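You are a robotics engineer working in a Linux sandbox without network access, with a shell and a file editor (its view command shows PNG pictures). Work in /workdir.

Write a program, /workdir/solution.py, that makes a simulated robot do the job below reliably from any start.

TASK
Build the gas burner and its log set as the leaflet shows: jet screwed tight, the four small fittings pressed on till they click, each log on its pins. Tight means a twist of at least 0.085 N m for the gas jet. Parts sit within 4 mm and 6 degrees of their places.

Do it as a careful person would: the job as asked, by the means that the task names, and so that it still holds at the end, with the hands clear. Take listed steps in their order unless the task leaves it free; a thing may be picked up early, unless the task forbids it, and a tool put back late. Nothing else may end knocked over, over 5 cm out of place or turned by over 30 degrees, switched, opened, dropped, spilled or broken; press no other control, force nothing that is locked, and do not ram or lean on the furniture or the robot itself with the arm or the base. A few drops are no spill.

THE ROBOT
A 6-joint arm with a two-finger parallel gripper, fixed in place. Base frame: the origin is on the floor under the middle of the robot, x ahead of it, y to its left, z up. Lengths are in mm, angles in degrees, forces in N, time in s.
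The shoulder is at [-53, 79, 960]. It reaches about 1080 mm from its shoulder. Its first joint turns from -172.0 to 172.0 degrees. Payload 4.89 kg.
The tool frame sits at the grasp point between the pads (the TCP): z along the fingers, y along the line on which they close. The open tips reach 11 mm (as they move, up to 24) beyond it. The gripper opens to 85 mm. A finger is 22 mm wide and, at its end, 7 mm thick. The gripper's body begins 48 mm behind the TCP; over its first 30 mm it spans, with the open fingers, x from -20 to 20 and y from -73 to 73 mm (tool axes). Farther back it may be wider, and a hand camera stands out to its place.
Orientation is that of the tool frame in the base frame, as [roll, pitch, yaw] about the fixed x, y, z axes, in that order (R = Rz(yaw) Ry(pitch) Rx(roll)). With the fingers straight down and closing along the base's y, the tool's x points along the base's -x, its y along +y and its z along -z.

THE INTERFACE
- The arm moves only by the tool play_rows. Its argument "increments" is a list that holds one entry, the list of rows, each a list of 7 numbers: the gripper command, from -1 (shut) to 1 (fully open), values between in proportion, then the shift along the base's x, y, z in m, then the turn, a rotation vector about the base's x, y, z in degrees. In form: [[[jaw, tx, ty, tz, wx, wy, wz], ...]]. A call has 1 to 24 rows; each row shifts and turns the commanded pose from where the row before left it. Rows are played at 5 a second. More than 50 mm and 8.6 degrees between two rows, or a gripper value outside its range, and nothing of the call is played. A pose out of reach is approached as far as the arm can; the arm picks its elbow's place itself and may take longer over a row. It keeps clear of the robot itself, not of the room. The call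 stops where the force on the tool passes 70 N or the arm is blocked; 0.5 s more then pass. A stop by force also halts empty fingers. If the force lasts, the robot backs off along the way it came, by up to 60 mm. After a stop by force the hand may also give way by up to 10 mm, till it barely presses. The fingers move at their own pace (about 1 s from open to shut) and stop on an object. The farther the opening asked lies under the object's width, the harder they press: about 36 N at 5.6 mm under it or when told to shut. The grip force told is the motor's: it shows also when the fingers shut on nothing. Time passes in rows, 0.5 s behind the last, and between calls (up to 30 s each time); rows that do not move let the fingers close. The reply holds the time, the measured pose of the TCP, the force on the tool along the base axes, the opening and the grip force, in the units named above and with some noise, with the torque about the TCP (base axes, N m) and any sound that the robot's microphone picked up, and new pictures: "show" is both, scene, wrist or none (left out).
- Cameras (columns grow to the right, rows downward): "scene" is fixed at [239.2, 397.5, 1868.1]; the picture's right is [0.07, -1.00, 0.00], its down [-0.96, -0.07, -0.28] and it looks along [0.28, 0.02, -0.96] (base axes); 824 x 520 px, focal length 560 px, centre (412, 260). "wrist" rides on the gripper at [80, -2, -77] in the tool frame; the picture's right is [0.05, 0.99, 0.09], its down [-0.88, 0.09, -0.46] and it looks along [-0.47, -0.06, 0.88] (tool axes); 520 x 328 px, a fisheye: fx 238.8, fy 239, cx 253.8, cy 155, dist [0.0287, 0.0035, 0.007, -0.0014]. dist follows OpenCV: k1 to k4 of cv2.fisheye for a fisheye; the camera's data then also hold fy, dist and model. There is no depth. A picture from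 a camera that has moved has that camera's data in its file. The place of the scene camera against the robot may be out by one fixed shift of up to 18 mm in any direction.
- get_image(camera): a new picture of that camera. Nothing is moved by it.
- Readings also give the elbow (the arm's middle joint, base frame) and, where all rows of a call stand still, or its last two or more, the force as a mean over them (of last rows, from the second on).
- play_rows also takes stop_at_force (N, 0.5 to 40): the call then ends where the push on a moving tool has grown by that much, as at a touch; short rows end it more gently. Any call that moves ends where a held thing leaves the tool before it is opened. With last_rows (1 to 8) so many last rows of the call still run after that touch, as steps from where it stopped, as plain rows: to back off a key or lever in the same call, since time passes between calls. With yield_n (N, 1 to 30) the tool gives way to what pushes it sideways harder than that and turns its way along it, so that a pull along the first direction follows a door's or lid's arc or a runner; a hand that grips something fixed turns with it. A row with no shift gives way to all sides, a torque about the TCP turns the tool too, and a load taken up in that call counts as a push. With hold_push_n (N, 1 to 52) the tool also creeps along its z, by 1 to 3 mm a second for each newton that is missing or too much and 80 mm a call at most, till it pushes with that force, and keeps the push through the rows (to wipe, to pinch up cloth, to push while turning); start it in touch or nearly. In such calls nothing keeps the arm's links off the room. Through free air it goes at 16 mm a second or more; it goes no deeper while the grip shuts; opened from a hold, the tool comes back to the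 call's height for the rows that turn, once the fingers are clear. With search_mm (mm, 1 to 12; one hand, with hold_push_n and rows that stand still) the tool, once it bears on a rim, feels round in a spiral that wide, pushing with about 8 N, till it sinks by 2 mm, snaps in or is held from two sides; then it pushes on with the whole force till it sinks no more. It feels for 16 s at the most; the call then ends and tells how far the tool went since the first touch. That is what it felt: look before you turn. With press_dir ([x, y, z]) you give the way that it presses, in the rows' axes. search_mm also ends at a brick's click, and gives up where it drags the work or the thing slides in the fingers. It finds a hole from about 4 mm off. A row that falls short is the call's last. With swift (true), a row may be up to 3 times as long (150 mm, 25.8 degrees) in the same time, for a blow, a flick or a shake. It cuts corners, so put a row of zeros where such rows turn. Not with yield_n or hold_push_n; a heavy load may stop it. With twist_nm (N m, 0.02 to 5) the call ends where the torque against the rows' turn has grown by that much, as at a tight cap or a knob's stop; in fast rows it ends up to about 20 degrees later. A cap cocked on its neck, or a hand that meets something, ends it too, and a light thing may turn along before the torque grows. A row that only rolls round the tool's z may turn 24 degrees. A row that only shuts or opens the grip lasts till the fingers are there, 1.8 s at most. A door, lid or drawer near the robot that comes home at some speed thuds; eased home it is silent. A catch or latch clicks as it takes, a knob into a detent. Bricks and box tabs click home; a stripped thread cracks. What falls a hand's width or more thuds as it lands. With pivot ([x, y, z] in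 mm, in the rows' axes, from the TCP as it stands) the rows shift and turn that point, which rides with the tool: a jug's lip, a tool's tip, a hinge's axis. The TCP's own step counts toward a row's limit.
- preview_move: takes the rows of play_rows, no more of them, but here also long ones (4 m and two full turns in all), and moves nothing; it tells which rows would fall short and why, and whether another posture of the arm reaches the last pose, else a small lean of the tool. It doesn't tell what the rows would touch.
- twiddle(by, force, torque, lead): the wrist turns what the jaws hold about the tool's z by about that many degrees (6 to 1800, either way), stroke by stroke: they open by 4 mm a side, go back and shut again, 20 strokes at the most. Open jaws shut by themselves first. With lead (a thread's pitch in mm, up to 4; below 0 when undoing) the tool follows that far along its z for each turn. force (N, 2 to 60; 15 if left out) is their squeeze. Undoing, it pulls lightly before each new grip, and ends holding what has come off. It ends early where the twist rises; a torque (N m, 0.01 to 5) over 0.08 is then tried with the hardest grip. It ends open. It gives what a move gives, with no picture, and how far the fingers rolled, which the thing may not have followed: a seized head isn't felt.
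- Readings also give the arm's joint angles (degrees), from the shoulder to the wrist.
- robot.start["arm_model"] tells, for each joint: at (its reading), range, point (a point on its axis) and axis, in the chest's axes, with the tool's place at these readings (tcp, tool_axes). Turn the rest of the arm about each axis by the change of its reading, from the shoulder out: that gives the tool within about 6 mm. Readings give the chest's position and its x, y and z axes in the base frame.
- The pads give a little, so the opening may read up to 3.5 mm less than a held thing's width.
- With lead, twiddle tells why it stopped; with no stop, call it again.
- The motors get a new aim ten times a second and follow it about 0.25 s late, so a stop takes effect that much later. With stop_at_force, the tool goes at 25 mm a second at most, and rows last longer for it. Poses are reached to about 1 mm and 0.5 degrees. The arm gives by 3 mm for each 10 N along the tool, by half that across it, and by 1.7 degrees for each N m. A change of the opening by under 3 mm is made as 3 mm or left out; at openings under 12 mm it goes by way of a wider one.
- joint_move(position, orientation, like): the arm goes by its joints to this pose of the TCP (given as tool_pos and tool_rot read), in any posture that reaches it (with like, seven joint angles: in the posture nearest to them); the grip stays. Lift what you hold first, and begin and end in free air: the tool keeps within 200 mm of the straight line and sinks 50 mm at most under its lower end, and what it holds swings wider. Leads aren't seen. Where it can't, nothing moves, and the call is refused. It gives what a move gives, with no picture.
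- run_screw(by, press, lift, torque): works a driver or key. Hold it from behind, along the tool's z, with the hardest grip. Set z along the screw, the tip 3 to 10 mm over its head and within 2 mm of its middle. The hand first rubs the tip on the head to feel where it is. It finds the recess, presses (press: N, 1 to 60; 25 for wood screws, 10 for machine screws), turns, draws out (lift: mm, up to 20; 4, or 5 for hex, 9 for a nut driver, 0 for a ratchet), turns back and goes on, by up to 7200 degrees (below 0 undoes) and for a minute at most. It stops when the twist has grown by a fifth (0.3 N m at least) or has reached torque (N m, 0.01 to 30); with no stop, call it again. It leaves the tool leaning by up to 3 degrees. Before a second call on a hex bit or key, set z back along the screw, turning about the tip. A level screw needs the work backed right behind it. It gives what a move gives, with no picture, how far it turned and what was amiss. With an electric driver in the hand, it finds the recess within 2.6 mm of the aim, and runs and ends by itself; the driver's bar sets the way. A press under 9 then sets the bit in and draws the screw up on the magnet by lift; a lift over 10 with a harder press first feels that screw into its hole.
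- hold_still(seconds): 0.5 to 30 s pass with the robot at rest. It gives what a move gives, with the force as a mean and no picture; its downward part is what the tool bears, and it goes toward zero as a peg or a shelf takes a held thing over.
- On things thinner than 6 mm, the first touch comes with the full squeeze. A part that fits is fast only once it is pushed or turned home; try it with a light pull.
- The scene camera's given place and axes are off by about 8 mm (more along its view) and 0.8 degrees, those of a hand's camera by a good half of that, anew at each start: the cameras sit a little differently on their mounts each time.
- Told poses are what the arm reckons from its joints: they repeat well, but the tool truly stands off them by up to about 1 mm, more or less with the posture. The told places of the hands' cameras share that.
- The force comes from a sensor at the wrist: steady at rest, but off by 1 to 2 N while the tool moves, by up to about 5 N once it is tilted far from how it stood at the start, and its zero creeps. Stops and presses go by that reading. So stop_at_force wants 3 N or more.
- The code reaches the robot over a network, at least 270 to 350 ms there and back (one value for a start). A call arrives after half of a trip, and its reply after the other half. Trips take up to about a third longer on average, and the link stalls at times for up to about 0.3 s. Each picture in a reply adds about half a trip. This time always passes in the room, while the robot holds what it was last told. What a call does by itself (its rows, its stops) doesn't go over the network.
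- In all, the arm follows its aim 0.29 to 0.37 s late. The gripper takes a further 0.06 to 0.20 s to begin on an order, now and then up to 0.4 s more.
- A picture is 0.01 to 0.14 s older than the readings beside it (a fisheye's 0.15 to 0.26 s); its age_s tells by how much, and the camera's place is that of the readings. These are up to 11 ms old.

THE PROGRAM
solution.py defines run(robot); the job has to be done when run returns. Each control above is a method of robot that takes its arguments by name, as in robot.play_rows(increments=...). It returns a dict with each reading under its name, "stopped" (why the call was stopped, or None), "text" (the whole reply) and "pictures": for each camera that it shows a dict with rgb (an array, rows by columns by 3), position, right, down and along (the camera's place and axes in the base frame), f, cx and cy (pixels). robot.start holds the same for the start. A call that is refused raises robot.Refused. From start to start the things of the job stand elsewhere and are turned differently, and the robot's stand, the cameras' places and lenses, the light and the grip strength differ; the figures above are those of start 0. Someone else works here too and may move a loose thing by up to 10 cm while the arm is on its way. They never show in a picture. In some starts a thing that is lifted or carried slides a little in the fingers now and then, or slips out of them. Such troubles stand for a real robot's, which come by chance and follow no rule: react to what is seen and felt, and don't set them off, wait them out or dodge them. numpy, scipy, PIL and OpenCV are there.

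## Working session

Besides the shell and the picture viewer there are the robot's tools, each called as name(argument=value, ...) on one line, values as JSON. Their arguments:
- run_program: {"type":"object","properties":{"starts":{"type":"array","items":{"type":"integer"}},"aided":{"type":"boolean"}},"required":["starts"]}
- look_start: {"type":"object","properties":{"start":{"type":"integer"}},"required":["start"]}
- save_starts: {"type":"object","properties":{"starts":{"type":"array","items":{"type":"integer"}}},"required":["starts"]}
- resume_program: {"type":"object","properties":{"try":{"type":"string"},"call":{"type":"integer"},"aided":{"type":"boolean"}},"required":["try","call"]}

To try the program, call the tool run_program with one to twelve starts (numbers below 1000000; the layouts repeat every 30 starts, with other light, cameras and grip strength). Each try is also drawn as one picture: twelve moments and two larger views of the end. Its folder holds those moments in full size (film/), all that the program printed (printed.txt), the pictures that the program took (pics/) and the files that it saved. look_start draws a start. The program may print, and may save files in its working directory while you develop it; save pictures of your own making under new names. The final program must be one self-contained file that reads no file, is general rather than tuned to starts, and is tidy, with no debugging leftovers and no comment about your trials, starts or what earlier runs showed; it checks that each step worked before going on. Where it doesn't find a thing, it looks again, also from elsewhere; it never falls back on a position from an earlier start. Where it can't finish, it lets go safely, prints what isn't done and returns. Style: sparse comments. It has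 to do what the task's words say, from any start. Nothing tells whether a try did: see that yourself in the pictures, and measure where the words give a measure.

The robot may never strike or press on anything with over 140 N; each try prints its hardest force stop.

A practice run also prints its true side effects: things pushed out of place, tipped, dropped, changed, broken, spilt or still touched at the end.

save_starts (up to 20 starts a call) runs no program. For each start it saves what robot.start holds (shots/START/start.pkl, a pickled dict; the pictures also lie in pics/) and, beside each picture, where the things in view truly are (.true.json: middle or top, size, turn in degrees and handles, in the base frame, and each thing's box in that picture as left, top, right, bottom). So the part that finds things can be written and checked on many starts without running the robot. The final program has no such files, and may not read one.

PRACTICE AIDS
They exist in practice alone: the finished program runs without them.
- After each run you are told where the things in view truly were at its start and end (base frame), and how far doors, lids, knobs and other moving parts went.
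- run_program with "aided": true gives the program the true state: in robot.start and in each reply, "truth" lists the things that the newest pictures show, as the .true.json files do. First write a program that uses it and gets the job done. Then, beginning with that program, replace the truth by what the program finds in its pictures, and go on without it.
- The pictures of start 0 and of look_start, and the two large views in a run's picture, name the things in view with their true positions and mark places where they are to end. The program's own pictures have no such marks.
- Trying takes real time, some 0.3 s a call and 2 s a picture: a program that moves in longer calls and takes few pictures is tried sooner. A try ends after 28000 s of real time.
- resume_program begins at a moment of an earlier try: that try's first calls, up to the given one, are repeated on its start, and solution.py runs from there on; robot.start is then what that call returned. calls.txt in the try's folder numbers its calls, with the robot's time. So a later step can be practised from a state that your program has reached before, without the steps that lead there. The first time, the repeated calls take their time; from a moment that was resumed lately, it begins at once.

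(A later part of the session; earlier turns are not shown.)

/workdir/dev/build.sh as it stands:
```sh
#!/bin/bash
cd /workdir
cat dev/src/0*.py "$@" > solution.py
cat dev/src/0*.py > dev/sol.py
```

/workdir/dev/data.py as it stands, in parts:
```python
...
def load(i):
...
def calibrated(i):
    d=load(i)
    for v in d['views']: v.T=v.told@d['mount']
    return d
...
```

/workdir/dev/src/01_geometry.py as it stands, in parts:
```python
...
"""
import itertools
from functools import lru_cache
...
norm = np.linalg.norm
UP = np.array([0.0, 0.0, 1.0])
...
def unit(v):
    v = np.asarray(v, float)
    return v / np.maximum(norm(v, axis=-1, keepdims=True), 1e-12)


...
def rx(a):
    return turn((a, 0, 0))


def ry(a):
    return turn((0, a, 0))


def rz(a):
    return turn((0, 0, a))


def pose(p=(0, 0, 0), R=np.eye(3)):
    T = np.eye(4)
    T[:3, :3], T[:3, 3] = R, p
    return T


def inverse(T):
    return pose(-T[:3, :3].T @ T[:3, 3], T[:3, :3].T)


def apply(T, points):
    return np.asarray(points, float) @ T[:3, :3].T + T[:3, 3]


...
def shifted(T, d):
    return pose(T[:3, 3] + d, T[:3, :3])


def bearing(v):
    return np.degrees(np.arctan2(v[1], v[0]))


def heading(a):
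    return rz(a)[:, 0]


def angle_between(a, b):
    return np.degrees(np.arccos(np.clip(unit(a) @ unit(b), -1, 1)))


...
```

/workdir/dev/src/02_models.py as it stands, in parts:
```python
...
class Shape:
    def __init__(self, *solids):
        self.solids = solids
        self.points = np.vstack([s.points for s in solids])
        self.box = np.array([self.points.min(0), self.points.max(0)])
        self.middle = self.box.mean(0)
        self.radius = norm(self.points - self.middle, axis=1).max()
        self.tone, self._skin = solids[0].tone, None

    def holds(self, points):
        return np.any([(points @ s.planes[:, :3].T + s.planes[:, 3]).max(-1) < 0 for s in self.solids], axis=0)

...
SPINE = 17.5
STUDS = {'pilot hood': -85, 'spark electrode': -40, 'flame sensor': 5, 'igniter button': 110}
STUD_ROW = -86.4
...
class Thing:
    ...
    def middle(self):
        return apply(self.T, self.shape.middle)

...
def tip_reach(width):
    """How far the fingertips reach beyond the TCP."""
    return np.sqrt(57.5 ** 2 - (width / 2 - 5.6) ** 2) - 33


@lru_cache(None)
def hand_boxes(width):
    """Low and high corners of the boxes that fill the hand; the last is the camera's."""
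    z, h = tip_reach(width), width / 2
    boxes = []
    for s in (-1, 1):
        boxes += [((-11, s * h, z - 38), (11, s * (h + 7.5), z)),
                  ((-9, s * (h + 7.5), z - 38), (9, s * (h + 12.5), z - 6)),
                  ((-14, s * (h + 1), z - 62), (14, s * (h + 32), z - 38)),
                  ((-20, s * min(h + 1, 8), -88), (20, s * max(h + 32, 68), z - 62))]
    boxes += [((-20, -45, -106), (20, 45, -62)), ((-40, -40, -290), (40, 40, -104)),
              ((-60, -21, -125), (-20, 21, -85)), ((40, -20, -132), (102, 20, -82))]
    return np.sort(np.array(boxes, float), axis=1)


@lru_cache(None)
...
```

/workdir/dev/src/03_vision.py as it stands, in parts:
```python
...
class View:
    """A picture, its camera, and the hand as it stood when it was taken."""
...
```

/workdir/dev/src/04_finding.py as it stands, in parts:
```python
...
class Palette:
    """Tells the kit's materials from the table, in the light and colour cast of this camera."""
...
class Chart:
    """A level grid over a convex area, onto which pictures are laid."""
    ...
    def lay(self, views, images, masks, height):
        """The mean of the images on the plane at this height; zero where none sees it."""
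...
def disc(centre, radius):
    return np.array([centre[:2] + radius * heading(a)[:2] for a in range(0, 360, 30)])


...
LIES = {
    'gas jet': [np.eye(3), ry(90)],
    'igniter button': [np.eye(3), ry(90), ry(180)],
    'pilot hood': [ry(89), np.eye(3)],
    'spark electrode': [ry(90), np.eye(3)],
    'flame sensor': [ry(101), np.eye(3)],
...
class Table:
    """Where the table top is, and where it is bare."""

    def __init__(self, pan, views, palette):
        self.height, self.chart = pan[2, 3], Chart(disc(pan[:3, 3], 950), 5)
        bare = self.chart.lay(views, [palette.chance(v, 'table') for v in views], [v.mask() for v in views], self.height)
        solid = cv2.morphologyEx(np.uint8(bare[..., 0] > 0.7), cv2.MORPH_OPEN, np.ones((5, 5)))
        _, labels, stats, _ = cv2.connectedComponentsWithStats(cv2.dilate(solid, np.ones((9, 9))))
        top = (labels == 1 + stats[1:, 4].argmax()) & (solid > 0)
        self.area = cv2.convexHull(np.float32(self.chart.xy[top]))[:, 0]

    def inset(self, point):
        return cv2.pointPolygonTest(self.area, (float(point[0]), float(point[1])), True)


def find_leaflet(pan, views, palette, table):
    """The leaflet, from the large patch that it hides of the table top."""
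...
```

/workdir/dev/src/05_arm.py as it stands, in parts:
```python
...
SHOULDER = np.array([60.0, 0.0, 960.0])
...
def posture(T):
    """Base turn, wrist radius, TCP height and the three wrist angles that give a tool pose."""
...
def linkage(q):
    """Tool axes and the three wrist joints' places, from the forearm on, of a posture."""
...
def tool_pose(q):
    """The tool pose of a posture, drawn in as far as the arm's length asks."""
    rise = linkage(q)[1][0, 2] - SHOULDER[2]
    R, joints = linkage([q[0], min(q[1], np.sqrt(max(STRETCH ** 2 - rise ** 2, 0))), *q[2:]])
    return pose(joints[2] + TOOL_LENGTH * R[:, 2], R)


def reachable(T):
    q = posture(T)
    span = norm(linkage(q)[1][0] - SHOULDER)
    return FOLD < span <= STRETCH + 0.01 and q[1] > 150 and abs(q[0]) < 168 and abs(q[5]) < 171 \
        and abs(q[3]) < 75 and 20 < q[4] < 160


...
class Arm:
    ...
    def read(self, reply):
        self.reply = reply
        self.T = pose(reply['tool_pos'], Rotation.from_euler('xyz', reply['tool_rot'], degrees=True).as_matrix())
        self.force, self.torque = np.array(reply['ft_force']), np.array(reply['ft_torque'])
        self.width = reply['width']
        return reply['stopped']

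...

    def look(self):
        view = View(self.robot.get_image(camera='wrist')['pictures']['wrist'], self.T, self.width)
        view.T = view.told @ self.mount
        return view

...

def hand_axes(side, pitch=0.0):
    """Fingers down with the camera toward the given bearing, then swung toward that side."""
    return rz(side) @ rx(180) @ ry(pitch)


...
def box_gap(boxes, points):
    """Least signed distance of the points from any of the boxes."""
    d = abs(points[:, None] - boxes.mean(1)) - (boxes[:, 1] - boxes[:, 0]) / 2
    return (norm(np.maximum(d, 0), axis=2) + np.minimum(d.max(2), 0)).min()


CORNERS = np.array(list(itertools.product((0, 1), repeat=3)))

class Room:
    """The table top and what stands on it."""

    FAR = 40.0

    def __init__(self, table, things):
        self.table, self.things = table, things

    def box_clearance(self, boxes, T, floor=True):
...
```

```bash
cd /workdir && python3 - <<'EOF'
p='/workdir/dev/src/02_models.py'; s=open(p).read()
a=s.index("@lru_cache(None)\ndef hand_boxes"); b=s.index("@lru_cache(None)\ndef hand_shape")
s=s[:a]+'''@lru_cache(None)
def hand_boxes(width):
    """Low and high corners of the boxes that fill the hand: four for the fingertips, the camera's last."""
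    z, h = tip_reach(width), width / 2
    boxes = []
    for half, inner, outer, back, front in ((11, h, h + 7.5, z - 38, z), (9, h + 7.5, h + 12.5, z - 38, z - 6),
                                            (14, h + 1, h + 32, z - 62, z - 38),
                                            (20, min(h + 1, 8), max(h + 32, 68), -88, z - 62)):
        boxes += [((-half, s * inner, back), (half, s * outer, front)) for s in (-1, 1)]
    boxes += [((-20, -45, -106), (20, 45, -62)), ((-40, -40, -290), (40, 40, -104)),
              ((-60, -21, -125), (-20, 21, -85)), ((40, -20, -132), (102, 20, -82))]
    return np.sort(np.array(boxes, float), axis=1)


'''+s[b:]
s=s.replace("        self.tone, self._skin = solids[0].tone, None\n","        self.boxes = np.array([s.box for s in solids])\n        self.tone, self._skin = solids[0].tone, None\n")
open(p,'w').write(s)

p='/workdir/dev/src/04_finding.py'; s=open(p).read()
s=s.replace("""        self.area = cv2.convexHull(np.float32(self.chart.xy[top]))[:, 0]
""","""        self.area = cv2.convexHull(np.float32(self.chart.xy[top]))[:, 0]
        a, b, c, _ = cv2.boxPoints(cv2.minAreaRect(self.area))
        back = unit(min(a - b, c - b, key=norm))
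        back *= np.sign(back @ (b - SHOULDER[:2] + (a + c) / 2 - b))
        self.wall = np.r_[back, 0], (self.area @ back).max()
""").replace("(b - SHOULDER[:2] + (a + c) / 2 - b)","((a + c) / 2 - SHOULDER[:2])")
s=s.replace("""        self.height, self.chart = pan[2, 3], Chart(disc(pan[:3, 3], 950), 5)
        bare = self.chart.lay(views,""","""        self.height, chart = pan[2, 3], Chart(disc(pan[:3, 3], 950), 5)
        bare = chart.lay(views,""").replace("self.chart.xy[top]","chart.xy[top]").replace('"""Where the table top is, and where it is bare."""','"""The table top\'s height and outline, and the wall along its far edge."""')
open(p,'w').write(s)

p='/workdir/dev/src/05_arm.py'; s=open(p).read()
a=s.index("class Room:")
s=s[:a]+'''def corners(boxes, T):
    return apply(T, boxes[:, CORNERS, (0, 1, 2)].reshape(-1, 3))


class Room:
    """The table, the wall behind it and what stands on it."""

    FAR = 30.0

    def __init__(self, table, things):
        self.table, self.things = table, things

    def bounds_gap(self, points, floor=True):
        gap = self.table.wall[1] - (points @ self.table.wall[0]).max()
        return min(gap, points[:, 2].min() - self.table.height) if floor else gap

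    def gap(self, boxes, T, floor=True):
        points, back = corners(boxes, T), inverse(T)
        gap = min(self.FAR, self.bounds_gap(points, floor))
        for thing in self.things:
            if gap < 0:
                break
            if box_gap(boxes, apply(back, thing.middle())[None]) - thing.shape.radius > gap:
                continue
            skin = apply(back @ thing.T, thing.shape.skin())
            skin = skin[((skin > boxes[:, 0].min(0) - gap) & (skin < boxes[:, 1].max(0) + gap)).all(1)]
            if len(skin):
                gap = min(gap, box_gap(boxes, skin))
            if gap < 4 and thing.shape.holds(apply(inverse(thing.T), points)).any():
                gap = min(gap, -1)
        return gap

    def arm_gap(self, T):
        first, second, third = linkage(posture(T))[1]
        inward = unit(SHOULDER - first)
        balls = np.array([first, second, third, (first + second) / 2, (second + third) / 2,
                          first + 90 * inward, first + 180 * inward])
        gap = min(self.FAR, self.bounds_gap(balls) - 65)
        for thing in self.things:
            if norm(balls - thing.middle(), axis=1).min() - thing.shape.radius - 65 < gap:
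                skin = apply(thing.T, thing.shape.skin()[::3])
                gap = min(gap, norm(skin[:, None] - balls, axis=2).min() - 65)
        return gap

    def finger_gap(self, T, width):
        return self.gap(hand_boxes(round(width))[:4], T, floor=False)

    def body_gap(self, T, width):
        return min(self.gap(hand_boxes(round(width))[4:], T), self.arm_gap(T))

    def hand_gap(self, T, width):
        return min(self.gap(hand_boxes(round(width)), T), self.arm_gap(T))


'''
s=s.replace("""    def look(self):
        view = View(""","""    def look(self):
        view = View(""")
s=s.replace('''def hand_axes(''','''def backed(T, distance):
    return shifted(T, -distance * T[:3, 2])


def raised(T, height):
    return tool_pose(posture(shifted(T, height * UP)))


def hand_axes(''')
open(p,'w').write(s)
EOF
cat > dev/src/06_grasps.py <<'EOF'
# ---------------------------------------------------------------- grasps

# Width between the pads, the point of the part's axis to hold, and how far below it the fingertips may reach.
Hold = namedtuple('Hold', 'width contact depth')
HOLDS = {
    'gas jet': Hold(18, 8, 6), 'igniter button': Hold(23.6, 11, 8.5), 'pilot hood': Hold(16.8, 9.5, 7),
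    'spark electrode': Hold(16.8, 10.5, 7), 'flame sensor': Hold(16.6, 9, 7),
    'burner bar': Hold(25.6, 15, 7), 'grate bar': Hold(17.4, 51, 8),
    'oak log': Hold(46, 14.6, 11), 'ash log': Hold(40, 15, 11),
    'birch log': Hold(28.6, 10.8, 8), 'charred log': Hold(28.8, 10.8, 8),
}
Grasp = namedtuple('Grasp', 'cost T opening')


def pad_pose(contact, R, along, depth, width, opening, floor):
    """The tool pose with axes R whose pads straddle a line through the contact, centred on it."""
    down = unit(R[:, 2] - (R[:, 2] @ along) * along)
    lean = R[:, 2] @ along
    slope = max(abs(lean), 1e-3) / (R[:, 2] @ down)
    corner = np.array([11 * np.sign(R[:, 0] @ down), 0, tip_reach(width)])
    if abs(lean) < 1e-3:
        corner[0] = 0

    def placed(h):
        span = -h * slope + min(h / slope, 22 / (R[:, 2] @ down) - h * slope)
        return pose(contact + h * down - along * np.sign(lean) * (abs(lean) >= 1e-3) * span / 2 - R @ corner, R)

    lowest = min(corners(hand_boxes(round(w))[:4], placed(depth))[:, 2].min() for w in (width, opening))
    depth += min(0, lowest - floor) / -down[2]
    return placed(depth), depth


def grasps(thing, floor, rolls=(0,)):
    """Ways to take a part as it lies, the handiest first."""
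    hold, T = HOLDS[thing.name], thing.T
    small = thing.name in LIES
    upright = small and abs(T[2, 2]) > 0.8
    pitches = (0, 15, -15, 25, -25, 35, -35, 40, -40, 45, -45, 50, -50, 55, -55, 60, -60)
    if upright:
        lines = [heading(bearing(T[:3, 0]) + a) for a in range(30, 390, 60 if thing.name == 'gas jet' else 20)]
        shifts = (0,)
    else:
        axis = T[:3, 2 if small else 0]
        lines, shifts = (axis, -axis), (0, -2, 2) if small else (0, -12, 12, -25, 25, -40, 40)
    out = []
    for along, pitch, shift, roll, margin in itertools.product(lines, pitches, shifts, rolls, (7, 4)):
        across = unit(np.cross(along, UP))
        R = np.array([along, across, np.cross(along, across)]).T @ rx(roll) @ ry(pitch)
        contact = apply(T, (0, 0, hold.contact)) + shift * along
        grasp, depth = pad_pose(contact, R, along, hold.depth + abs(pitch) / 15, hold.width,
                                hold.width + 2 * margin, floor + 1.8)
        if depth > 3:
            cost = abs(pitch) / 15 + abs(shift) / (1.5 if small else 8) + abs(roll) / 4 + (7 - margin) / 2
            out.append(Grasp(cost + max(0, 6 - depth), grasp, hold.width + 2 * margin))
    return sorted(out, key=lambda g: g.cost)


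def tightness(room, poses, opening):
    """A cost for how close the hand comes to things at these poses; infinite where it cannot go."""
    cost = 0
    for T in poses:
        body = room.body_gap(T, opening) if reachable(T) else 0
        finger = room.finger_gap(T, opening) if body > 5 else 0
        if finger < 1:
            return np.inf
        cost = max(cost, max(0, 16 - body) / 3 + max(0, 4 - finger) * 1.5)
    return cost


def plan(room, thing, seats, options):
    """The best of the grasps that serve both to take the part and to put it on one of the seats."""
    rest = [t for t in room.things if t is not thing]
    best, least = None, np.inf
    for grasp in options:
        if grasp.cost >= least:
            break
        held = inverse(thing.T) @ grasp.T
        ends = [(abs(q[3]) / 20 + abs(q[4] - 90) / 20 + max(0, abs(q[5]) - 130) / 10 + extra, k)
                for k, (seat, extra) in enumerate(seats) if seat[2, :3] @ held[:3, 2] < -0.4
                for q in [posture(seat @ held)] if reachable(seat @ held)]
        if not ends or not reachable(grasp.T):
            continue
        cost = grasp.cost + tightness(room, [grasp.T, backed(grasp.T, 25), backed(grasp.T, 60)], grasp.opening)
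        for extra, k in sorted(ends):
            if cost + extra >= least:
                break
            seat = seats[k][0]
            there = Room(room.table, rest + [Thing(thing.name, seat)])
            total = cost + extra + tightness(there, [shifted(seat @ held, h * UP) for h in (0, 25)],
                                             HOLDS[thing.name].width + 9)
            if total < least:
                best, least = (grasp, seat), total
    return best


EOF
sed -i 's/^import itertools$/import itertools\nfrom collections import namedtuple/' dev/src/01_geometry.py
cat > dev/t_plan.py <<'EOF'
from data import *
import time
def seats_for(name,pan,k=0):
    if name in LIES:
        p=(-122,SPINE,22.2) if name=='gas jet' else (STUDS[name],STUD_ROW,20.2)
        return [(pan@pose(p,rz(a)),0) for a in range(0,360,15)]
    s={'burner bar':[(0,SPINE,34,0)],'grate bar':[(-80,SPINE,16,90),(80,SPINE,16,90)],'ash log':[(0,-27.5,71,0)],'oak log':[(0,62.5,71,0)],
       'birch log':[(-79,SPINE,105.2,115),(79,SPINE,105.2,65)],'charred log':[(0,SPINE,105.2,90)]}[name][k]
    return [(pan@pose(s[:3],rz(s[3]+f)),0) for f in ((0,) if name=='burner bar' else (0,180))]
ORDER=['gas jet','burner bar','pilot hood','spark electrode','flame sensor','igniter button','grate bar','grate bar','ash log','oak log','birch log','birch log','charred log']
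def world(i):
    f=f'dev/cache/world{i}.pkl'
    if os.path.exists(f):
        table,th=pickle.load(open(f,'rb')); return table,[Thing(n,T) for n,T in th]
    d=calibrated(i); pan=[t for t in d['things'] if t.name=='burner pan'][0]
    pal=Palette(pan.T,d['views']); table=Table(pan.T,d['views'],pal)
    things=[t for t in d['things'] if t.name!='leaflet']+[find_leaflet(pan,d['views'],pal,table)[0]]
    for t in things:
        if t.name=='burner bar': t.T=pose(t.T[:3,3],rz(t.truth['yaw']))
    pickle.dump((table,[(t.name,t.T) for t in things]),open(f,'wb')); return world(i)
if __name__=='__main__':
  for i in eval(sys.argv[1]):
    table,things=world(i); pan=[t for t in things if t.name=='burner pan'][0]; t0=time.time(); o=f'{i}:'; done=[]
    for n in ORDER:
        t=[x for x in things if x.name==n and x not in done][0]
        G=grasps(t,table.height)
        if n=='gas jet': G=[g for g in G if g.T[2,2]<-0.999]
        r=plan(Room(table,things),t,S:=seats_for(n,pan.T,sum(x.name==n for x in done)),G)
        if r is None:
            G=grasps(t,table.height,(0,10,-10,20,-20,30,-30,38,-38)); room=Room(table,things)
            g=next((g for g in G if tightness(room,[g.T,backed(g.T,25),backed(g.T,60)],g.opening)<np.inf),None)
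            o+=f' {n[:5]} FETCH({norm((t.middle()-SHOULDER)[:2]):.0f},{"NONE" if g is None else round(g.cost,1)})'; t.T=S[0][0]
        else:
            g,seat=r; E=seat@inverse(t.T)@g.T
            if n in LIES and n not in('gas jet','igniter button') or g.cost>0: o+=f" {n[:5]} {angle_between(g.T[:3,2],-UP):.0f}{'^' if g.T[2,0]>0 else 'v'}/{angle_between(E[:3,2],-UP):.0f} c{g.cost:.1f}"
            t.T=seat
        done.append(t)
    print(o,f'{time.time()-t0:.0f}s',flush=True)
EOF
dev/build.sh; python3 dev/t_plan.py "range(0,15)" > dev/a.out 2>&1 & python3 dev/t_plan.py "range(15,30)" > dev/b.out 2>&1; wait; cat dev/a.out dev/b.out
```

```text
0: pilot 44^/45 c4.3 spark 40v/50 c4.0 flame FETCH(504,0.3) oak l 0v/0 c1.5 11s
1: gas j FETCH(943,1.3) pilot FETCH(587,0.0) spark 40^/50 c4.0 flame FETCH(865,0.3) birch FETCH(1061,NONE) 6s
2: gas j 0v/0 c0.3 pilot 39^/50 c4.0 spark 50^/40 c4.7 flame FETCH(536,5.0) 9s
3: gas j 0v/0 c0.3 pilot 24v/65 c3.0 spark 40^/50 c4.0 flame FETCH(859,0.3) birch 15^/15 c1.0 9s
4: pilot FETCH(685,0.0) spark FETCH(836,0.0) flame FETCH(866,0.3) birch FETCH(924,3.4) charr 25^/25 c1.7 5s
5: pilot 24v/65 c3.0 spark 35v/55 c3.7 flame FETCH(570,7.1) ash l 0v/0 c1.5 9s
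6: gas j 0v/0 c0.3 pilot FETCH(633,0.0) spark 40^/50 c4.0 flame 61^/40 c4.7 grate 0v/0 c1.5 7s
7: pilot FETCH(749,0.0) spark 45^/45 c4.3 flame FETCH(660,1.8) grate 15v/15 c1.0 birch FETCH(920,3.4) 10s
8: pilot FETCH(490,0.0) spark 40^/50 c4.0 flame FETCH(579,0.0) ash l 15v/15 c1.0 5s
9: pilot FETCH(493,NONE) spark 55^/35 c5.0 flame FETCH(650,0.4) 7s
10: gas j FETCH(969,1.0) pilot 24v/65 c3.0 spark 35v/55 c3.7 flame 36v/65 c3.0 birch FETCH(993,NONE) 10s
11: pilot FETCH(916,4.8) spark 25v/65 c3.0 flame FETCH(795,0.3) birch 35^/35 c2.3 6s
12: gas j FETCH(954,1.3) pilot 24v/65 c3.0 spark FETCH(864,0.0) flame FETCH(824,0.3) grate FETCH(959,2.5) ash l 15v/15 c1.0 6s
13: pilot 24v/65 c3.0 spark FETCH(763,0.0) flame 61^/40 c4.7 7s
14: pilot 24v/65 c3.0 spark 45^/45 c4.3 flame 61^/40 c4.7 grate 25v/25 c1.7 12s
15: gas j 0v/0 c0.3 burne 0v/0 c1.5 pilot 24v/65 c3.0 spark 40^/50 c4.0 flame FETCH(811,0.3) ash l 15^/15 c2.5 10s
16: gas j 0v/0 c0.3 pilot 54^/35 c5.0 spark FETCH(859,0.0) flame 61^/40 c4.7 oak l 0v/0 c1.5 charr 25^/25 c1.7 11s
17: gas j 0v/0 c0.3 pilot 24v/65 c3.0 spark FETCH(817,0.0) flame FETCH(751,0.3) birch 15^/15 c1.0 5s
18: pilot 24v/65 c3.0 spark 35v/55 c3.7 flame FETCH(842,0.3) birch 0v/0 c1.5 charr FETCH(984,NONE) 12s
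19: pilot 24v/65 c3.0 spark 45^/45 c4.3 flame 61^/40 c4.7 10s
20: gas j FETCH(923,1.0) pilot 24v/65 c3.0 spark 35v/55 c3.7 flame FETCH(1050,NONE) charr 15^/15 c1.0 8s
21: pilot 24v/65 c3.0 spark 45^/45 c4.3 flame FETCH(911,1.0) ash l FETCH(930,2.5) 8s
22: gas j 0v/0 c0.3 pilot 24v/65 c3.0 spark 50^/40 c4.7 flame FETCH(822,0.3) 8s
23: gas j 0v/0 c0.3 pilot 24v/65 c3.0 spark FETCH(815,0.0) flame FETCH(873,0.3) 8s
24: gas j FETCH(925,1.0) pilot 24v/65 c3.0 spark 40^/50 c4.0 flame FETCH(840,0.3) birch FETCH(990,NONE) 11s
25: gas j 0v/0 c0.3 pilot 24v/65 c3.0 spark FETCH(763,0.0) flame FETCH(873,0.3) oak l 15v/15 c1.0 8s
26: gas j FETCH(985,1.7) pilot 24v/65 c3.0 spark 55^/35 c5.0 flame FETCH(927,1.0) birch 15^/15 c1.0 charr 35v/35 c2.3 9s
27: pilot 24v/65 c3.0 spark 40^/50 c4.0 flame FETCH(942,3.5) birch FETCH(961,3.4) 7s
28: burne FETCH(927,2.5) pilot FETCH(629,1.7) spark FETCH(729,2.3) flame FETCH(787,0.3) ash l 0v/0 c1.5 birch 45v/45 c8.0 5s
29: gas j 0v/0 c0.3 pilot 24v/65 c3.0 spark 55^/35 c5.0 flame FETCH(753,0.3) birch 15^/15 c1.0 11s
```

```bash
cd /workdir; ls; ls dev dev/src runs; wc -l dev/src/*; cat dev/build.sh; cat dev/src/01_geometry.py dev/src/02_models.py
```

```text
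dev
pics
runs
shots
solution.py
start0
dev:
a.out
b.out
build.sh
cache
crop.py
data.py
ex1.py
ex2.py
ex3.py
ex4.py
fit.py
geo.py
lib0.py
m0.png
m1.png
m2.png
m3.png
m34.png
m4.png
m_big.py
m_pan.py
m_small.py
mont.py
pan0.pkl
reach.py
sol.py
src
t.out
t.png
t.py
t2.py
t_find.py
t_pan.py
t_plan.py
tr.py
v.png
v1.png
view.py

dev/src:
01_geometry.py
02_models.py
03_vision.py
04_finding.py
05_arm.py
06_grasps.py

runs:
002_start1
004_start5
005_start0
006_start0
007_start0
008_start0
009_start0
009_start11
009_start9
010_start1
010_start10
010_start12
010_start13
010_start14
010_start2
010_start3
010_start4
010_start5
010_start6
010_start7
010_start8
011_start15
011_start16
011_start17
011_start18
011_start19
011_start20
011_start21
011_start22
011_start23
011_start24
011_start25
011_start26
012_start27
012_start28
012_start29
   86 dev/src/01_geometry.py
  167 dev/src/02_models.py
  212 dev/src/03_vision.py
  216 dev/src/04_finding.py
  201 dev/src/05_arm.py
   95 dev/src/06_grasps.py
  977 total
#!/bin/bash
cd /workdir
cat dev/src/0*.py "$@" > solution.py
cat dev/src/0*.py > dev/sol.py
"""Builds the gas log burner: jet, burner bar, four fittings, two grate bars, five logs.

Lengths are in mm and angles in degrees; a pose is a 4 x 4 matrix in the base frame.
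"""
import itertools
from collections import namedtuple
from functools import lru_cache

import cv2
import numpy as np
from scipy.spatial import ConvexHull
from scipy.spatial.transform import Rotation

norm = np.linalg.norm
UP = np.array([0.0, 0.0, 1.0])


class Trouble(Exception):
    """A step did not work."""


# ---------------------------------------------------------------- poses

def unit(v):
    v = np.asarray(v, float)
    return v / np.maximum(norm(v, axis=-1, keepdims=True), 1e-12)


def turn(vector):
    return cv2.Rodrigues(np.radians(np.asarray(vector, float)))[0]


def turn_vector(R):
    return Rotation.from_matrix(R).as_rotvec(degrees=True)


def rx(a):
    return turn((a, 0, 0))


def ry(a):
    return turn((0, a, 0))


def rz(a):
    return turn((0, 0, a))


def pose(p=(0, 0, 0), R=np.eye(3)):
    T = np.eye(4)
    T[:3, :3], T[:3, 3] = R, p
    return T


def inverse(T):
    return pose(-T[:3, :3].T @ T[:3, 3], T[:3, :3].T)


def apply(T, points):
    return np.asarray(points, float) @ T[:3, :3].T + T[:3, 3]


def twist(x):
    return pose(x[:3], turn(x[3:6]))


def shifted(T, d):
    return pose(T[:3, 3] + d, T[:3, :3])


def bearing(v):
    return np.degrees(np.arctan2(v[1], v[0]))


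def heading(a):
    return rz(a)[:, 0]


def angle_between(a, b):
    return np.degrees(np.arccos(np.clip(unit(a) @ unit(b), -1, 1)))


def wrap(a, period=360):
    return (a + period / 2) % period - period / 2


# ---------------------------------------------------------------- shapes of the kit

class Solid:
    """A convex piece of one material."""

    def __init__(self, tone, points):
        self.tone, self.points = tone, np.array(points, float)
        hull = ConvexHull(self.points)
        self.faces = self.points[hull.simplices]
        distinct = np.unique(np.round(hull.equations, 4), axis=0, return_index=True)[1]
        self.planes = hull.equations[distinct]
        self.box = np.array([self.points.min(0), self.points.max(0)])
        self.middle = self.box.mean(0)
        self.radius = norm(self.points - self.middle, axis=1).max()


class Shape:
    def __init__(self, *solids):
        self.solids = solids
        self.points = np.vstack([s.points for s in solids])
        self.box = np.array([self.points.min(0), self.points.max(0)])
        self.middle = self.box.mean(0)
        self.radius = norm(self.points - self.middle, axis=1).max()
        self.boxes = np.array([s.box for s in solids])
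        self.tone, self._skin = solids[0].tone, None

    def holds(self, points):
        return np.any([(points @ s.planes[:, :3].T + s.planes[:, 3]).max(-1) < 0 for s in self.solids], axis=0)

    def skin(self):
        """Points all over the surface."""
        if self._skin is None:
            step = 3.0 if self.radius < 200 else 8.0
            points = []
            for a, b, c in np.vstack([s.faces for s in self.solids]):
                n = int(max(norm(a - b), norm(b - c), norm(c - a)) / step) + 1
                i, j = np.nonzero(np.add.outer(np.arange(n + 1), np.arange(n + 1)) <= n)
                points.append(a + np.outer(i / n, b - a) + np.outer(j / n, c - a))
            points = np.vstack(points)
            self._skin = points[np.unique(np.floor(points / step), axis=0, return_index=True)[1]]
        return self._skin


def block(tone, xs, ys, zs):
    return Solid(tone, list(itertools.product(xs, ys, zs)))


def lathe(tone, profile, at=(0, 0), sides=24):
    angles = (np.arange(sides) + 0.5) * 2 * np.pi / sides
    return Solid(tone, [(at[0] + r * np.cos(a), at[1] + r * np.sin(a), z)
                        for r, z in profile for a in angles])


def rod(tone, r, low, high, at=(0, 0), sides=24):
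    return lathe(tone, [(r, low), (r, high)], at, sides)


def log_shape(tone, half, r, axis, top, hole, pins=()):
    angles = np.arange(32) * np.pi / 16
    body = Solid(tone, [(x, r * np.cos(a), np.clip(axis + min(r, 21.4) * np.sin(a), 0, top))
                        for x in (-half, half) for a in angles])
    holes = [rod('hole', 3.75, top - 1, top + 0.1, (x, 0)) for x in (-hole, hole)]
    return Shape(body, *holes, *[rod('pin', 2.8, top, top + 15, (x, 0), 12) for x in pins])


def grate_shape():
    solids = [block('iron', (-76.6, 76.6), (-8.7, 8.7), (45.5, 55))]
    for s in (-1, 1):
        solids += [block('iron', (s * 59.3, s * 76.7), (-8.5, 8.5), (5.6, 45.5)),
                   block('iron', (s * 59.3, s * 76.7), (-15.6, 15.6), (0, 5.6)),
                   rod('pin', 3.0, 55, 77.5, (s * 45, 0), 12)]
    return Shape(*solids)


def bar_shape():
    return Shape(block('shine', (-107, 112.5), (-11.5, 11.5), (20.5, 22)),
                 block('steel', (-107, 112.5), (-12.8, 12.8), (4, 20.5)),
                 rod('steel', 14.4, 0, 20, (-122, 0)),
                 rod('shine', 14.2, 20, 21, (-122, 0)),
                 block('shine', (112.5, 130.7), (-8.7, 8.7), (10, 12)),
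                 rod('hole', 3.7, 11.5, 12.1, (122, 0)))


DECK = 16.0
SPINE = 17.5
STUDS = {'pilot hood': -85, 'spark electrode': -40, 'flame sensor': 5, 'igniter button': 110}
STUD_ROW = -86.4


def pan_shape():
    solids = [block('pan', (-154.4, 154.4), (-106.9, 106.9), (0, DECK)),
              block('label', (29.9, 82.1), (-92, -80.8), (DECK, DECK + 0.3)),
              rod('brass', 12, DECK, 22.2, (-122, SPINE), 6),
              rod('brass', 3.4, 22.2, 30, (-122, SPINE), 12),
              rod('pin', 7.9, DECK, 38, (122, SPINE)),
              rod('pin', 2.8, 38, 50, (122, SPINE), 12)]
    for x in STUDS.values():
        solids += [rod('brass', 10.4, DECK, 20.2, (x, STUD_ROW)),
                   rod('brass', 3, 20.2, 30, (x, STUD_ROW), 12)]
    for x, y in itertools.product((-80, 80), (-68, 68)):
        solids.append(rod('pin', 2.8, DECK, 30, (x, SPINE + y), 12))
    return Shape(*solids)


SHAPES = {
    'burner pan': pan_shape(),
    'leaflet': Shape(Solid('paper', [(x, y, z) for x in (-210, 210)
                                     for y, z in ((0, 0), (135, 265), (138, 263), (4, 0))]),
                     block('card', (-210, 210), (4, 193), (0, 3))),
    'wooden rest': Shape(block('wood', (-62, 62), (-8, 8), (0, 6)),
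                         *[block('wood', (s * 62, s * 78), (-25, 25), (0, 8)) for s in (-1, 1)]),
    'gas jet': Shape(rod('brass', 10.3, 0, 12.2, sides=6),
                     lathe('brass', [(6, 12.2), (6, 16), (2.8, 19)])),
    'burner bar': bar_shape(),
    'pilot hood': Shape(lathe('brass', [(8.3, 0), (8.3, 15.3), (5, 19.2)]),
                        rod('brass', 4.9, 19.2, 27.8),
                        lathe('brass', [(8.8, 27.8), (8.8, 30.4), (2.5, 36)])),
    'spark electrode': Shape(lathe('white', [(8.4, 0), (8.4, 18), (5.4, 28.6)]),
                             rod('pin', 1.1, 28.6, 40, sides=8)),
    'flame sensor': Shape(lathe('copper', [(8.3, 0), (8.3, 14.7), (4.2, 17.7)]),
                          lathe('copper', [(4.2, 17.7), (4.2, 36), (1.8, 44)])),
    'igniter button': Shape(lathe('red', [(11.8, 0), (11.8, 18.2), (9.3, 21.2)])),
    'grate bar': grate_shape(),
    'oak log': log_shape('oak', 139.7, 23, 14.6, 34.2, 80, (-100, 0, 100)),
    'ash log': log_shape('ash', 114.8, 20, 15, 34.2, 80, (-58, 0, 58)),
    'birch log': log_shape('white', 74.6, 14.3, 10.8, 24.2, 49.7),
    'charred log': log_shape('iron', 69.8, 14.4, 10.8, 24.2, 45),
}


class Thing:
    def __init__(self, name, T):
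        self.name, self.shape, self.T = name, SHAPES[name], T

    def middle(self):
        return apply(self.T, self.shape.middle)

    def spin(self, angle):
        self.T = pose(self.middle(), rz(angle)) @ pose(-self.middle()) @ self.T


# ---------------------------------------------------------------- shape of the hand

def tip_reach(width):
    """How far the fingertips reach beyond the TCP."""
    return np.sqrt(57.5 ** 2 - (width / 2 - 5.6) ** 2) - 33


@lru_cache(None)
def hand_boxes(width):
    """Low and high corners of the boxes that fill the hand: four for the fingertips, the camera's last."""
    z, h = tip_reach(width), width / 2
    boxes = []
    for half, inner, outer, back, front in ((11, h, h + 7.5, z - 38, z), (9, h + 7.5, h + 12.5, z - 38, z - 6),
                                            (14, h + 1, h + 32, z - 62, z - 38),
                                            (20, min(h + 1, 8), max(h + 32, 68), -88, z - 62)):
        boxes += [((-half, s * inner, back), (half, s * outer, front)) for s in (-1, 1)]
    boxes += [((-20, -45, -106), (20, 45, -62)), ((-40, -40, -290), (40, 40, -104)),
              ((-60, -21, -125), (-20, 21, -85)), ((40, -20, -132), (102, 20, -82))]
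    return np.sort(np.array(boxes, float), axis=1)


@lru_cache(None)
def hand_shape(width):
    return Shape(*[block('hand', *(box + [[-0.8], [0.8]]).T) for box in hand_boxes(width)[:-1]])
```

```bash
cd /workdir; cat dev/src/03_vision.py
```

```text
# ---------------------------------------------------------------- pictures and outline fitting

class View:
    """A picture, its camera, and the hand as it stood when it was taken."""

    def __init__(self, picture, tool=None, width=85):
        self.rgb = picture['rgb']
        U, _, Vt = np.linalg.svd(np.array([picture['right'], picture['down'], picture['along']]).T)
        self.told = self.T = pose(picture['position'], U @ Vt)
        self.f = np.array([picture['f'], picture.get('fy', picture['f'])])
        self.c = np.array([picture['cx'], picture['cy']])
        self.k = picture['dist'] if picture.get('model') == 'fisheye' else None
        self.tool = tool
        self.hand = [] if tool is None else [(hand_shape(round(width)), tool)]
        r, g, b = cv2.split(self.rgb.astype(np.float32))
        self.channels = cv2.GaussianBlur(np.dstack([(r + g + b) / 3, 1.2 * (r - g), (r + g) / 2 - b]),
                                         (0, 0), 0.5)
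        r, g, b = cv2.split(np.log(cv2.GaussianBlur(self.rgb.astype(np.float32), (0, 0), 0.7) + 12))
        self.shades = np.dstack([(r + g + b) / 3, r - g, g - b])
        self.chances, self.covers = {}, {}

    def bulge(self, angle):
        a = angle * angle
        return 1 + a * (self.k[0] + a * (self.k[1] + a * (self.k[2] + a * self.k[3])))

    def pixels(self, local):
        if self.k is None:
            return local[..., :2] / np.maximum(local[..., 2:], 1e-3) * self.f + self.c
        r = np.hypot(local[..., 0], local[..., 1]) + 1e-9
        angle = np.minimum(np.arctan2(r, local[..., 2]), 1.5)
        return local[..., :2] * (angle * self.bulge(angle) / r)[..., None] * self.f + self.c

    def project(self, points):
        return self.pixels(apply(inverse(self.T), points))

    def rays(self, uv):
        m = (np.asarray(uv, float) - self.c) / self.f
        if self.k is None:
            return unit(np.concatenate([m, np.ones_like(m[..., :1])], -1)) @ self.T[:3, :3].T
        r = angle = norm(m, axis=-1, keepdims=True) + 1e-9
        for _ in range(6):
            angle = r / self.bulge(angle)
        return np.concatenate([m * np.sin(angle) / r, np.cos(angle)], -1) @ self.T[:3, :3].T

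    def inside(self, uv, margin=5):
        rows, cols = self.rgb.shape[:2]
        ok = (uv >= margin).all(-1) & (uv[..., 0] < cols - 1 - margin) & (uv[..., 1] < rows - 1 - margin)
        if self.k is not None:
            ok &= norm(uv - (cols / 2, rows / 2), axis=-1) < 0.52 * cols
        return ok

    def mask(self, scene=()):
        """One where neither the hand nor the scene is in the picture, at half size."""
        if not self.covers:
            rows, cols = self.rgb.shape[:2]
            uv = np.dstack(np.meshgrid(np.arange(0, cols, 2), np.arange(0, rows, 2)))
            self.covers = {'frame': self.inside(uv, 3), 'rays': self.rays(uv).reshape(-1, 3) @ self.T[:3, :3]}
        free = self.covers['frame'].copy()
        for shape, T in (*self.hand, *scene):
            key = shape, T.tobytes()
            if key not in self.covers:
                self.covers[key] = cast([(shape, inverse(self.T) @ T)], np.zeros(3), self.covers['rays']) < 0
            free &= self.covers[key].reshape(free.shape)
        return np.float32(free)

    def shades_at(self, points):
        uv = self.project(points)
        return sample(self.shades, uv[None])[0][sample(self.mask(), uv[None] / 2)[0] > 0.99]


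def sample(image, uv, mode=cv2.INTER_LINEAR):
    uv = np.asarray(uv, np.float32)
    return cv2.remap(image, uv[..., 0], uv[..., 1], mode, borderMode=cv2.BORDER_REPLICATE)


def passes(rays, centre, radius):
    along = rays @ centre
    return (centre @ centre - along ** 2 < radius ** 2) & (along > -radius)


def cast(scene, origin, rays):
    """Index of the first solid that each ray meets, or -1."""
    nearest, first, k = np.full(len(rays), np.inf), np.full(len(rays), -1), 0
    for shape, T in scene:
        o = (origin - T[:3, 3]) @ T[:3, :3]
        near = np.nonzero(passes(rays, apply(T, shape.middle) - origin, shape.radius))[0]
        d = rays[near] @ T[:3, :3]
        for solid in shape.solids:
            close = passes(d, solid.middle - o, solid.radius)
            if close.any():
                i, slope = near[close], d[close] @ solid.planes[:, :3].T
                t = -(solid.planes[:, :3] @ o + solid.planes[:, 3]) / np.where(slope == 0, 1e-9, slope)
                enter = np.where(slope < 0, t, -np.inf).max(1)
                leave = np.where(slope >= 0, t, np.inf).min(1)
                hit = (enter < leave) & (enter > 0) & (enter < nearest[i])
                nearest[i[hit]], first[i[hit]] = enter[hit], k
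            k += 1
    return first


def outline(view, shape, T, others=()):
    """Visible outline of a shape: points in its own frame, their pixels and outward normals."""
    eye = apply(inverse(T), view.T[:3, 3])
    rows = [np.zeros((0, 7))]
    for k, solid in enumerate(shape.solids):
        d = unit(solid.points - eye)
        ahead = unit(d.mean(0))
        if (d @ ahead).min() < 0.05:
            continue
        side = unit(np.cross(ahead, (0.3, 0.5, 0.81)))
        flat = np.c_[d @ side, d @ np.cross(ahead, side)] / (d @ ahead)[:, None]
        i = cv2.convexHull(np.float32(flat * 1000), returnPoints=False)[:, 0]
        j = np.roll(i, -1)
        length = norm(d[i] - d[j], axis=1) * view.f[0] + 1e-9
        ends = np.r_[0, np.cumsum(length)]
        step = 1.5 if ends[-1] < 300 else 4.0
        at = np.arange(step / 2, ends[-1], step)
        e = np.searchsorted(ends, at, side='right') - 1
        a, b = solid.points[i[e]], solid.points[j[e]]
        t = (at - ends[e]) / length[e]
        wa, wb = (1 - t) * norm(b - eye, axis=1), t * norm(a - eye, axis=1)
        out = unit(np.cross(a - eye, b - eye))
        out *= -np.sign(out @ ahead)[:, None]
        rows.append(np.c_[a + (b - a) * (wb / (wa + wb))[:, None], out, np.full(len(e), k)])
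    rows = np.vstack(rows)
    points, out, origin = apply(T, rows[:, :3]), rows[:, 3:6] @ T[:3, :3].T, view.T[:3, 3]
    uv, rays = view.project(points), unit(points - origin)
    scene = [(shape, T), *others, *view.hand]
    tones = np.array([s.tone for part, _ in scene for s in part.solids] + ['table'])
    inner = cast(scene, origin, unit(rays - out * 0.5 / view.f[0]))
    outer = cast(scene, origin, unit(rays + out / view.f[0]))
    ok = view.inside(uv) & (inner == rows[:, 6]) & (tones[inner] != tones[outer]) & (tones[outer] != 'hand')
    normals = unit(view.project(points + 0.1 * out) - uv)
    return rows[ok, :3], uv[ok], normals[ok], tones[inner[ok]]


def find_edges(view, uv, normals, tones, reach):
    """Offset along each normal of the likeliest edge, and its contrast."""
    steps = np.arange(-reach - 1.5, reach + 1.6, 0.5)
    profile = sample(view.channels, uv[:, None] + normals[:, None] * steps[:, None], cv2.INTER_CUBIC)
    change = profile[:, 3:] - profile[:, :-3]
    contrast = norm(change, axis=2)
    hole = tones == 'hole'
    contrast[hole] = np.maximum(change[hole, :, 0], 0) * 60 / (profile[hole, :, 0].max(1, keepdims=True) + 10)
    at = (steps[3:] + steps[:-3]) / 2
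    mid = contrast[:, 1:-1]
    worth = mid * (mid >= contrast[:, :-2]) * (mid > contrast[:, 2:]) * np.exp(-0.6 * (at[1:-1] / reach) ** 2)
    row, j = np.arange(len(uv)), worth.argmax(1) + 1
    a, b, c = contrast[row, j - 1], contrast[row, j], contrast[row, j + 1]
    found = worth.max(1) > 0
    offset = at[j] + 0.25 * (a - c) / np.minimum(a - 2 * b + c, -1e-6)
    return np.where(found, offset, reach), np.where(found, b, 0)


def fit_outline(place, spread, shape, views, others=(), reaches=(5, 3, 2, 1.5)):
    """Adjusts parameters x until the shape's outline lies on the edges in the pictures.

    place(x, view) gives the camera's and the shape's pose; spread tells how far x may stray from zero.
    Returns x and the share of the outline that lies on an edge.
    """
    spread = np.array(spread, float)
    x, agree = np.zeros(len(spread)), 0.0
    for reach in reaches:
        marks = []
        for view in views:
            view.T, T = place(x, view)
            points, uv, normals, tones = outline(view, shape, T, others)
            if len(points):
                offset, contrast = find_edges(view, uv, normals, tones, reach)
                marks.append((view, points, uv + normals * offset[:, None], normals,
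                              np.clip((contrast - 4) / 25, 0, 1)))
        if not marks:
            return x, 0.0

        def misses(y):
            out = []
            for view, points, target, normals, _ in marks:
                camera, T = place(y, view)
                out.append(((view.pixels(apply(inverse(camera) @ T, points)) - target) * normals).sum(1))
            return np.concatenate(out)

        weight, miss = np.concatenate([m[4] for m in marks]), misses(x)
        slope = np.array([misses(x + 0.01 * e) - miss for e in np.eye(len(x))]).T / 0.01
        step = np.zeros(len(x))
        for scale in np.geomspace(reach / 2, max(0.35, reach / 6), 8):
            w = weight / (1 + ((miss + slope @ step) / scale) ** 2)
            step = -np.linalg.solve(slope.T @ (slope * w[:, None]) + np.diag(spread ** -2),
                                    slope.T @ (w * miss) + x / spread ** 2)
        x = x + step
        agree = np.mean((abs(miss + slope @ step) < 0.8) & (weight > 0.15))
    return x, agree


def fit_pose(shape, T, views, spread, others=(), axes=np.eye(3), reaches=(5, 3, 2, 1.5), about=None):
    """Refines a pose; spread limits its shifts and turns along the given axes."""
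    frame = pose(apply(T, shape.middle) if about is None else about, axes)
    local = inverse(frame) @ T
    x, agree = fit_outline(lambda y, view: (view.T, frame @ twist(y) @ local),
                           spread, shape, views, others, reaches)
    return frame @ twist(x) @ local, agree


def calibrate(pan, views, mount, others=(), reaches=(9, 7, 5, 4, 3, 2, 1.5, 1.5)):
    """Finds the pan's pose together with the error of the hand camera's told place."""
    def place(x, view):
        return view.told @ mount @ twist(x[4:]), pan @ pose(x[:3], rz(x[3]))

    x, agree = fit_outline(place, [20, 20, 20, 5, 4, 4, 7, 0.6, 0.6, 0.6],
                           SHAPES['burner pan'], views, others, reaches)
    return pan @ pose(x[:3], rz(x[3])), mount @ twist(x[4:]), agree
```

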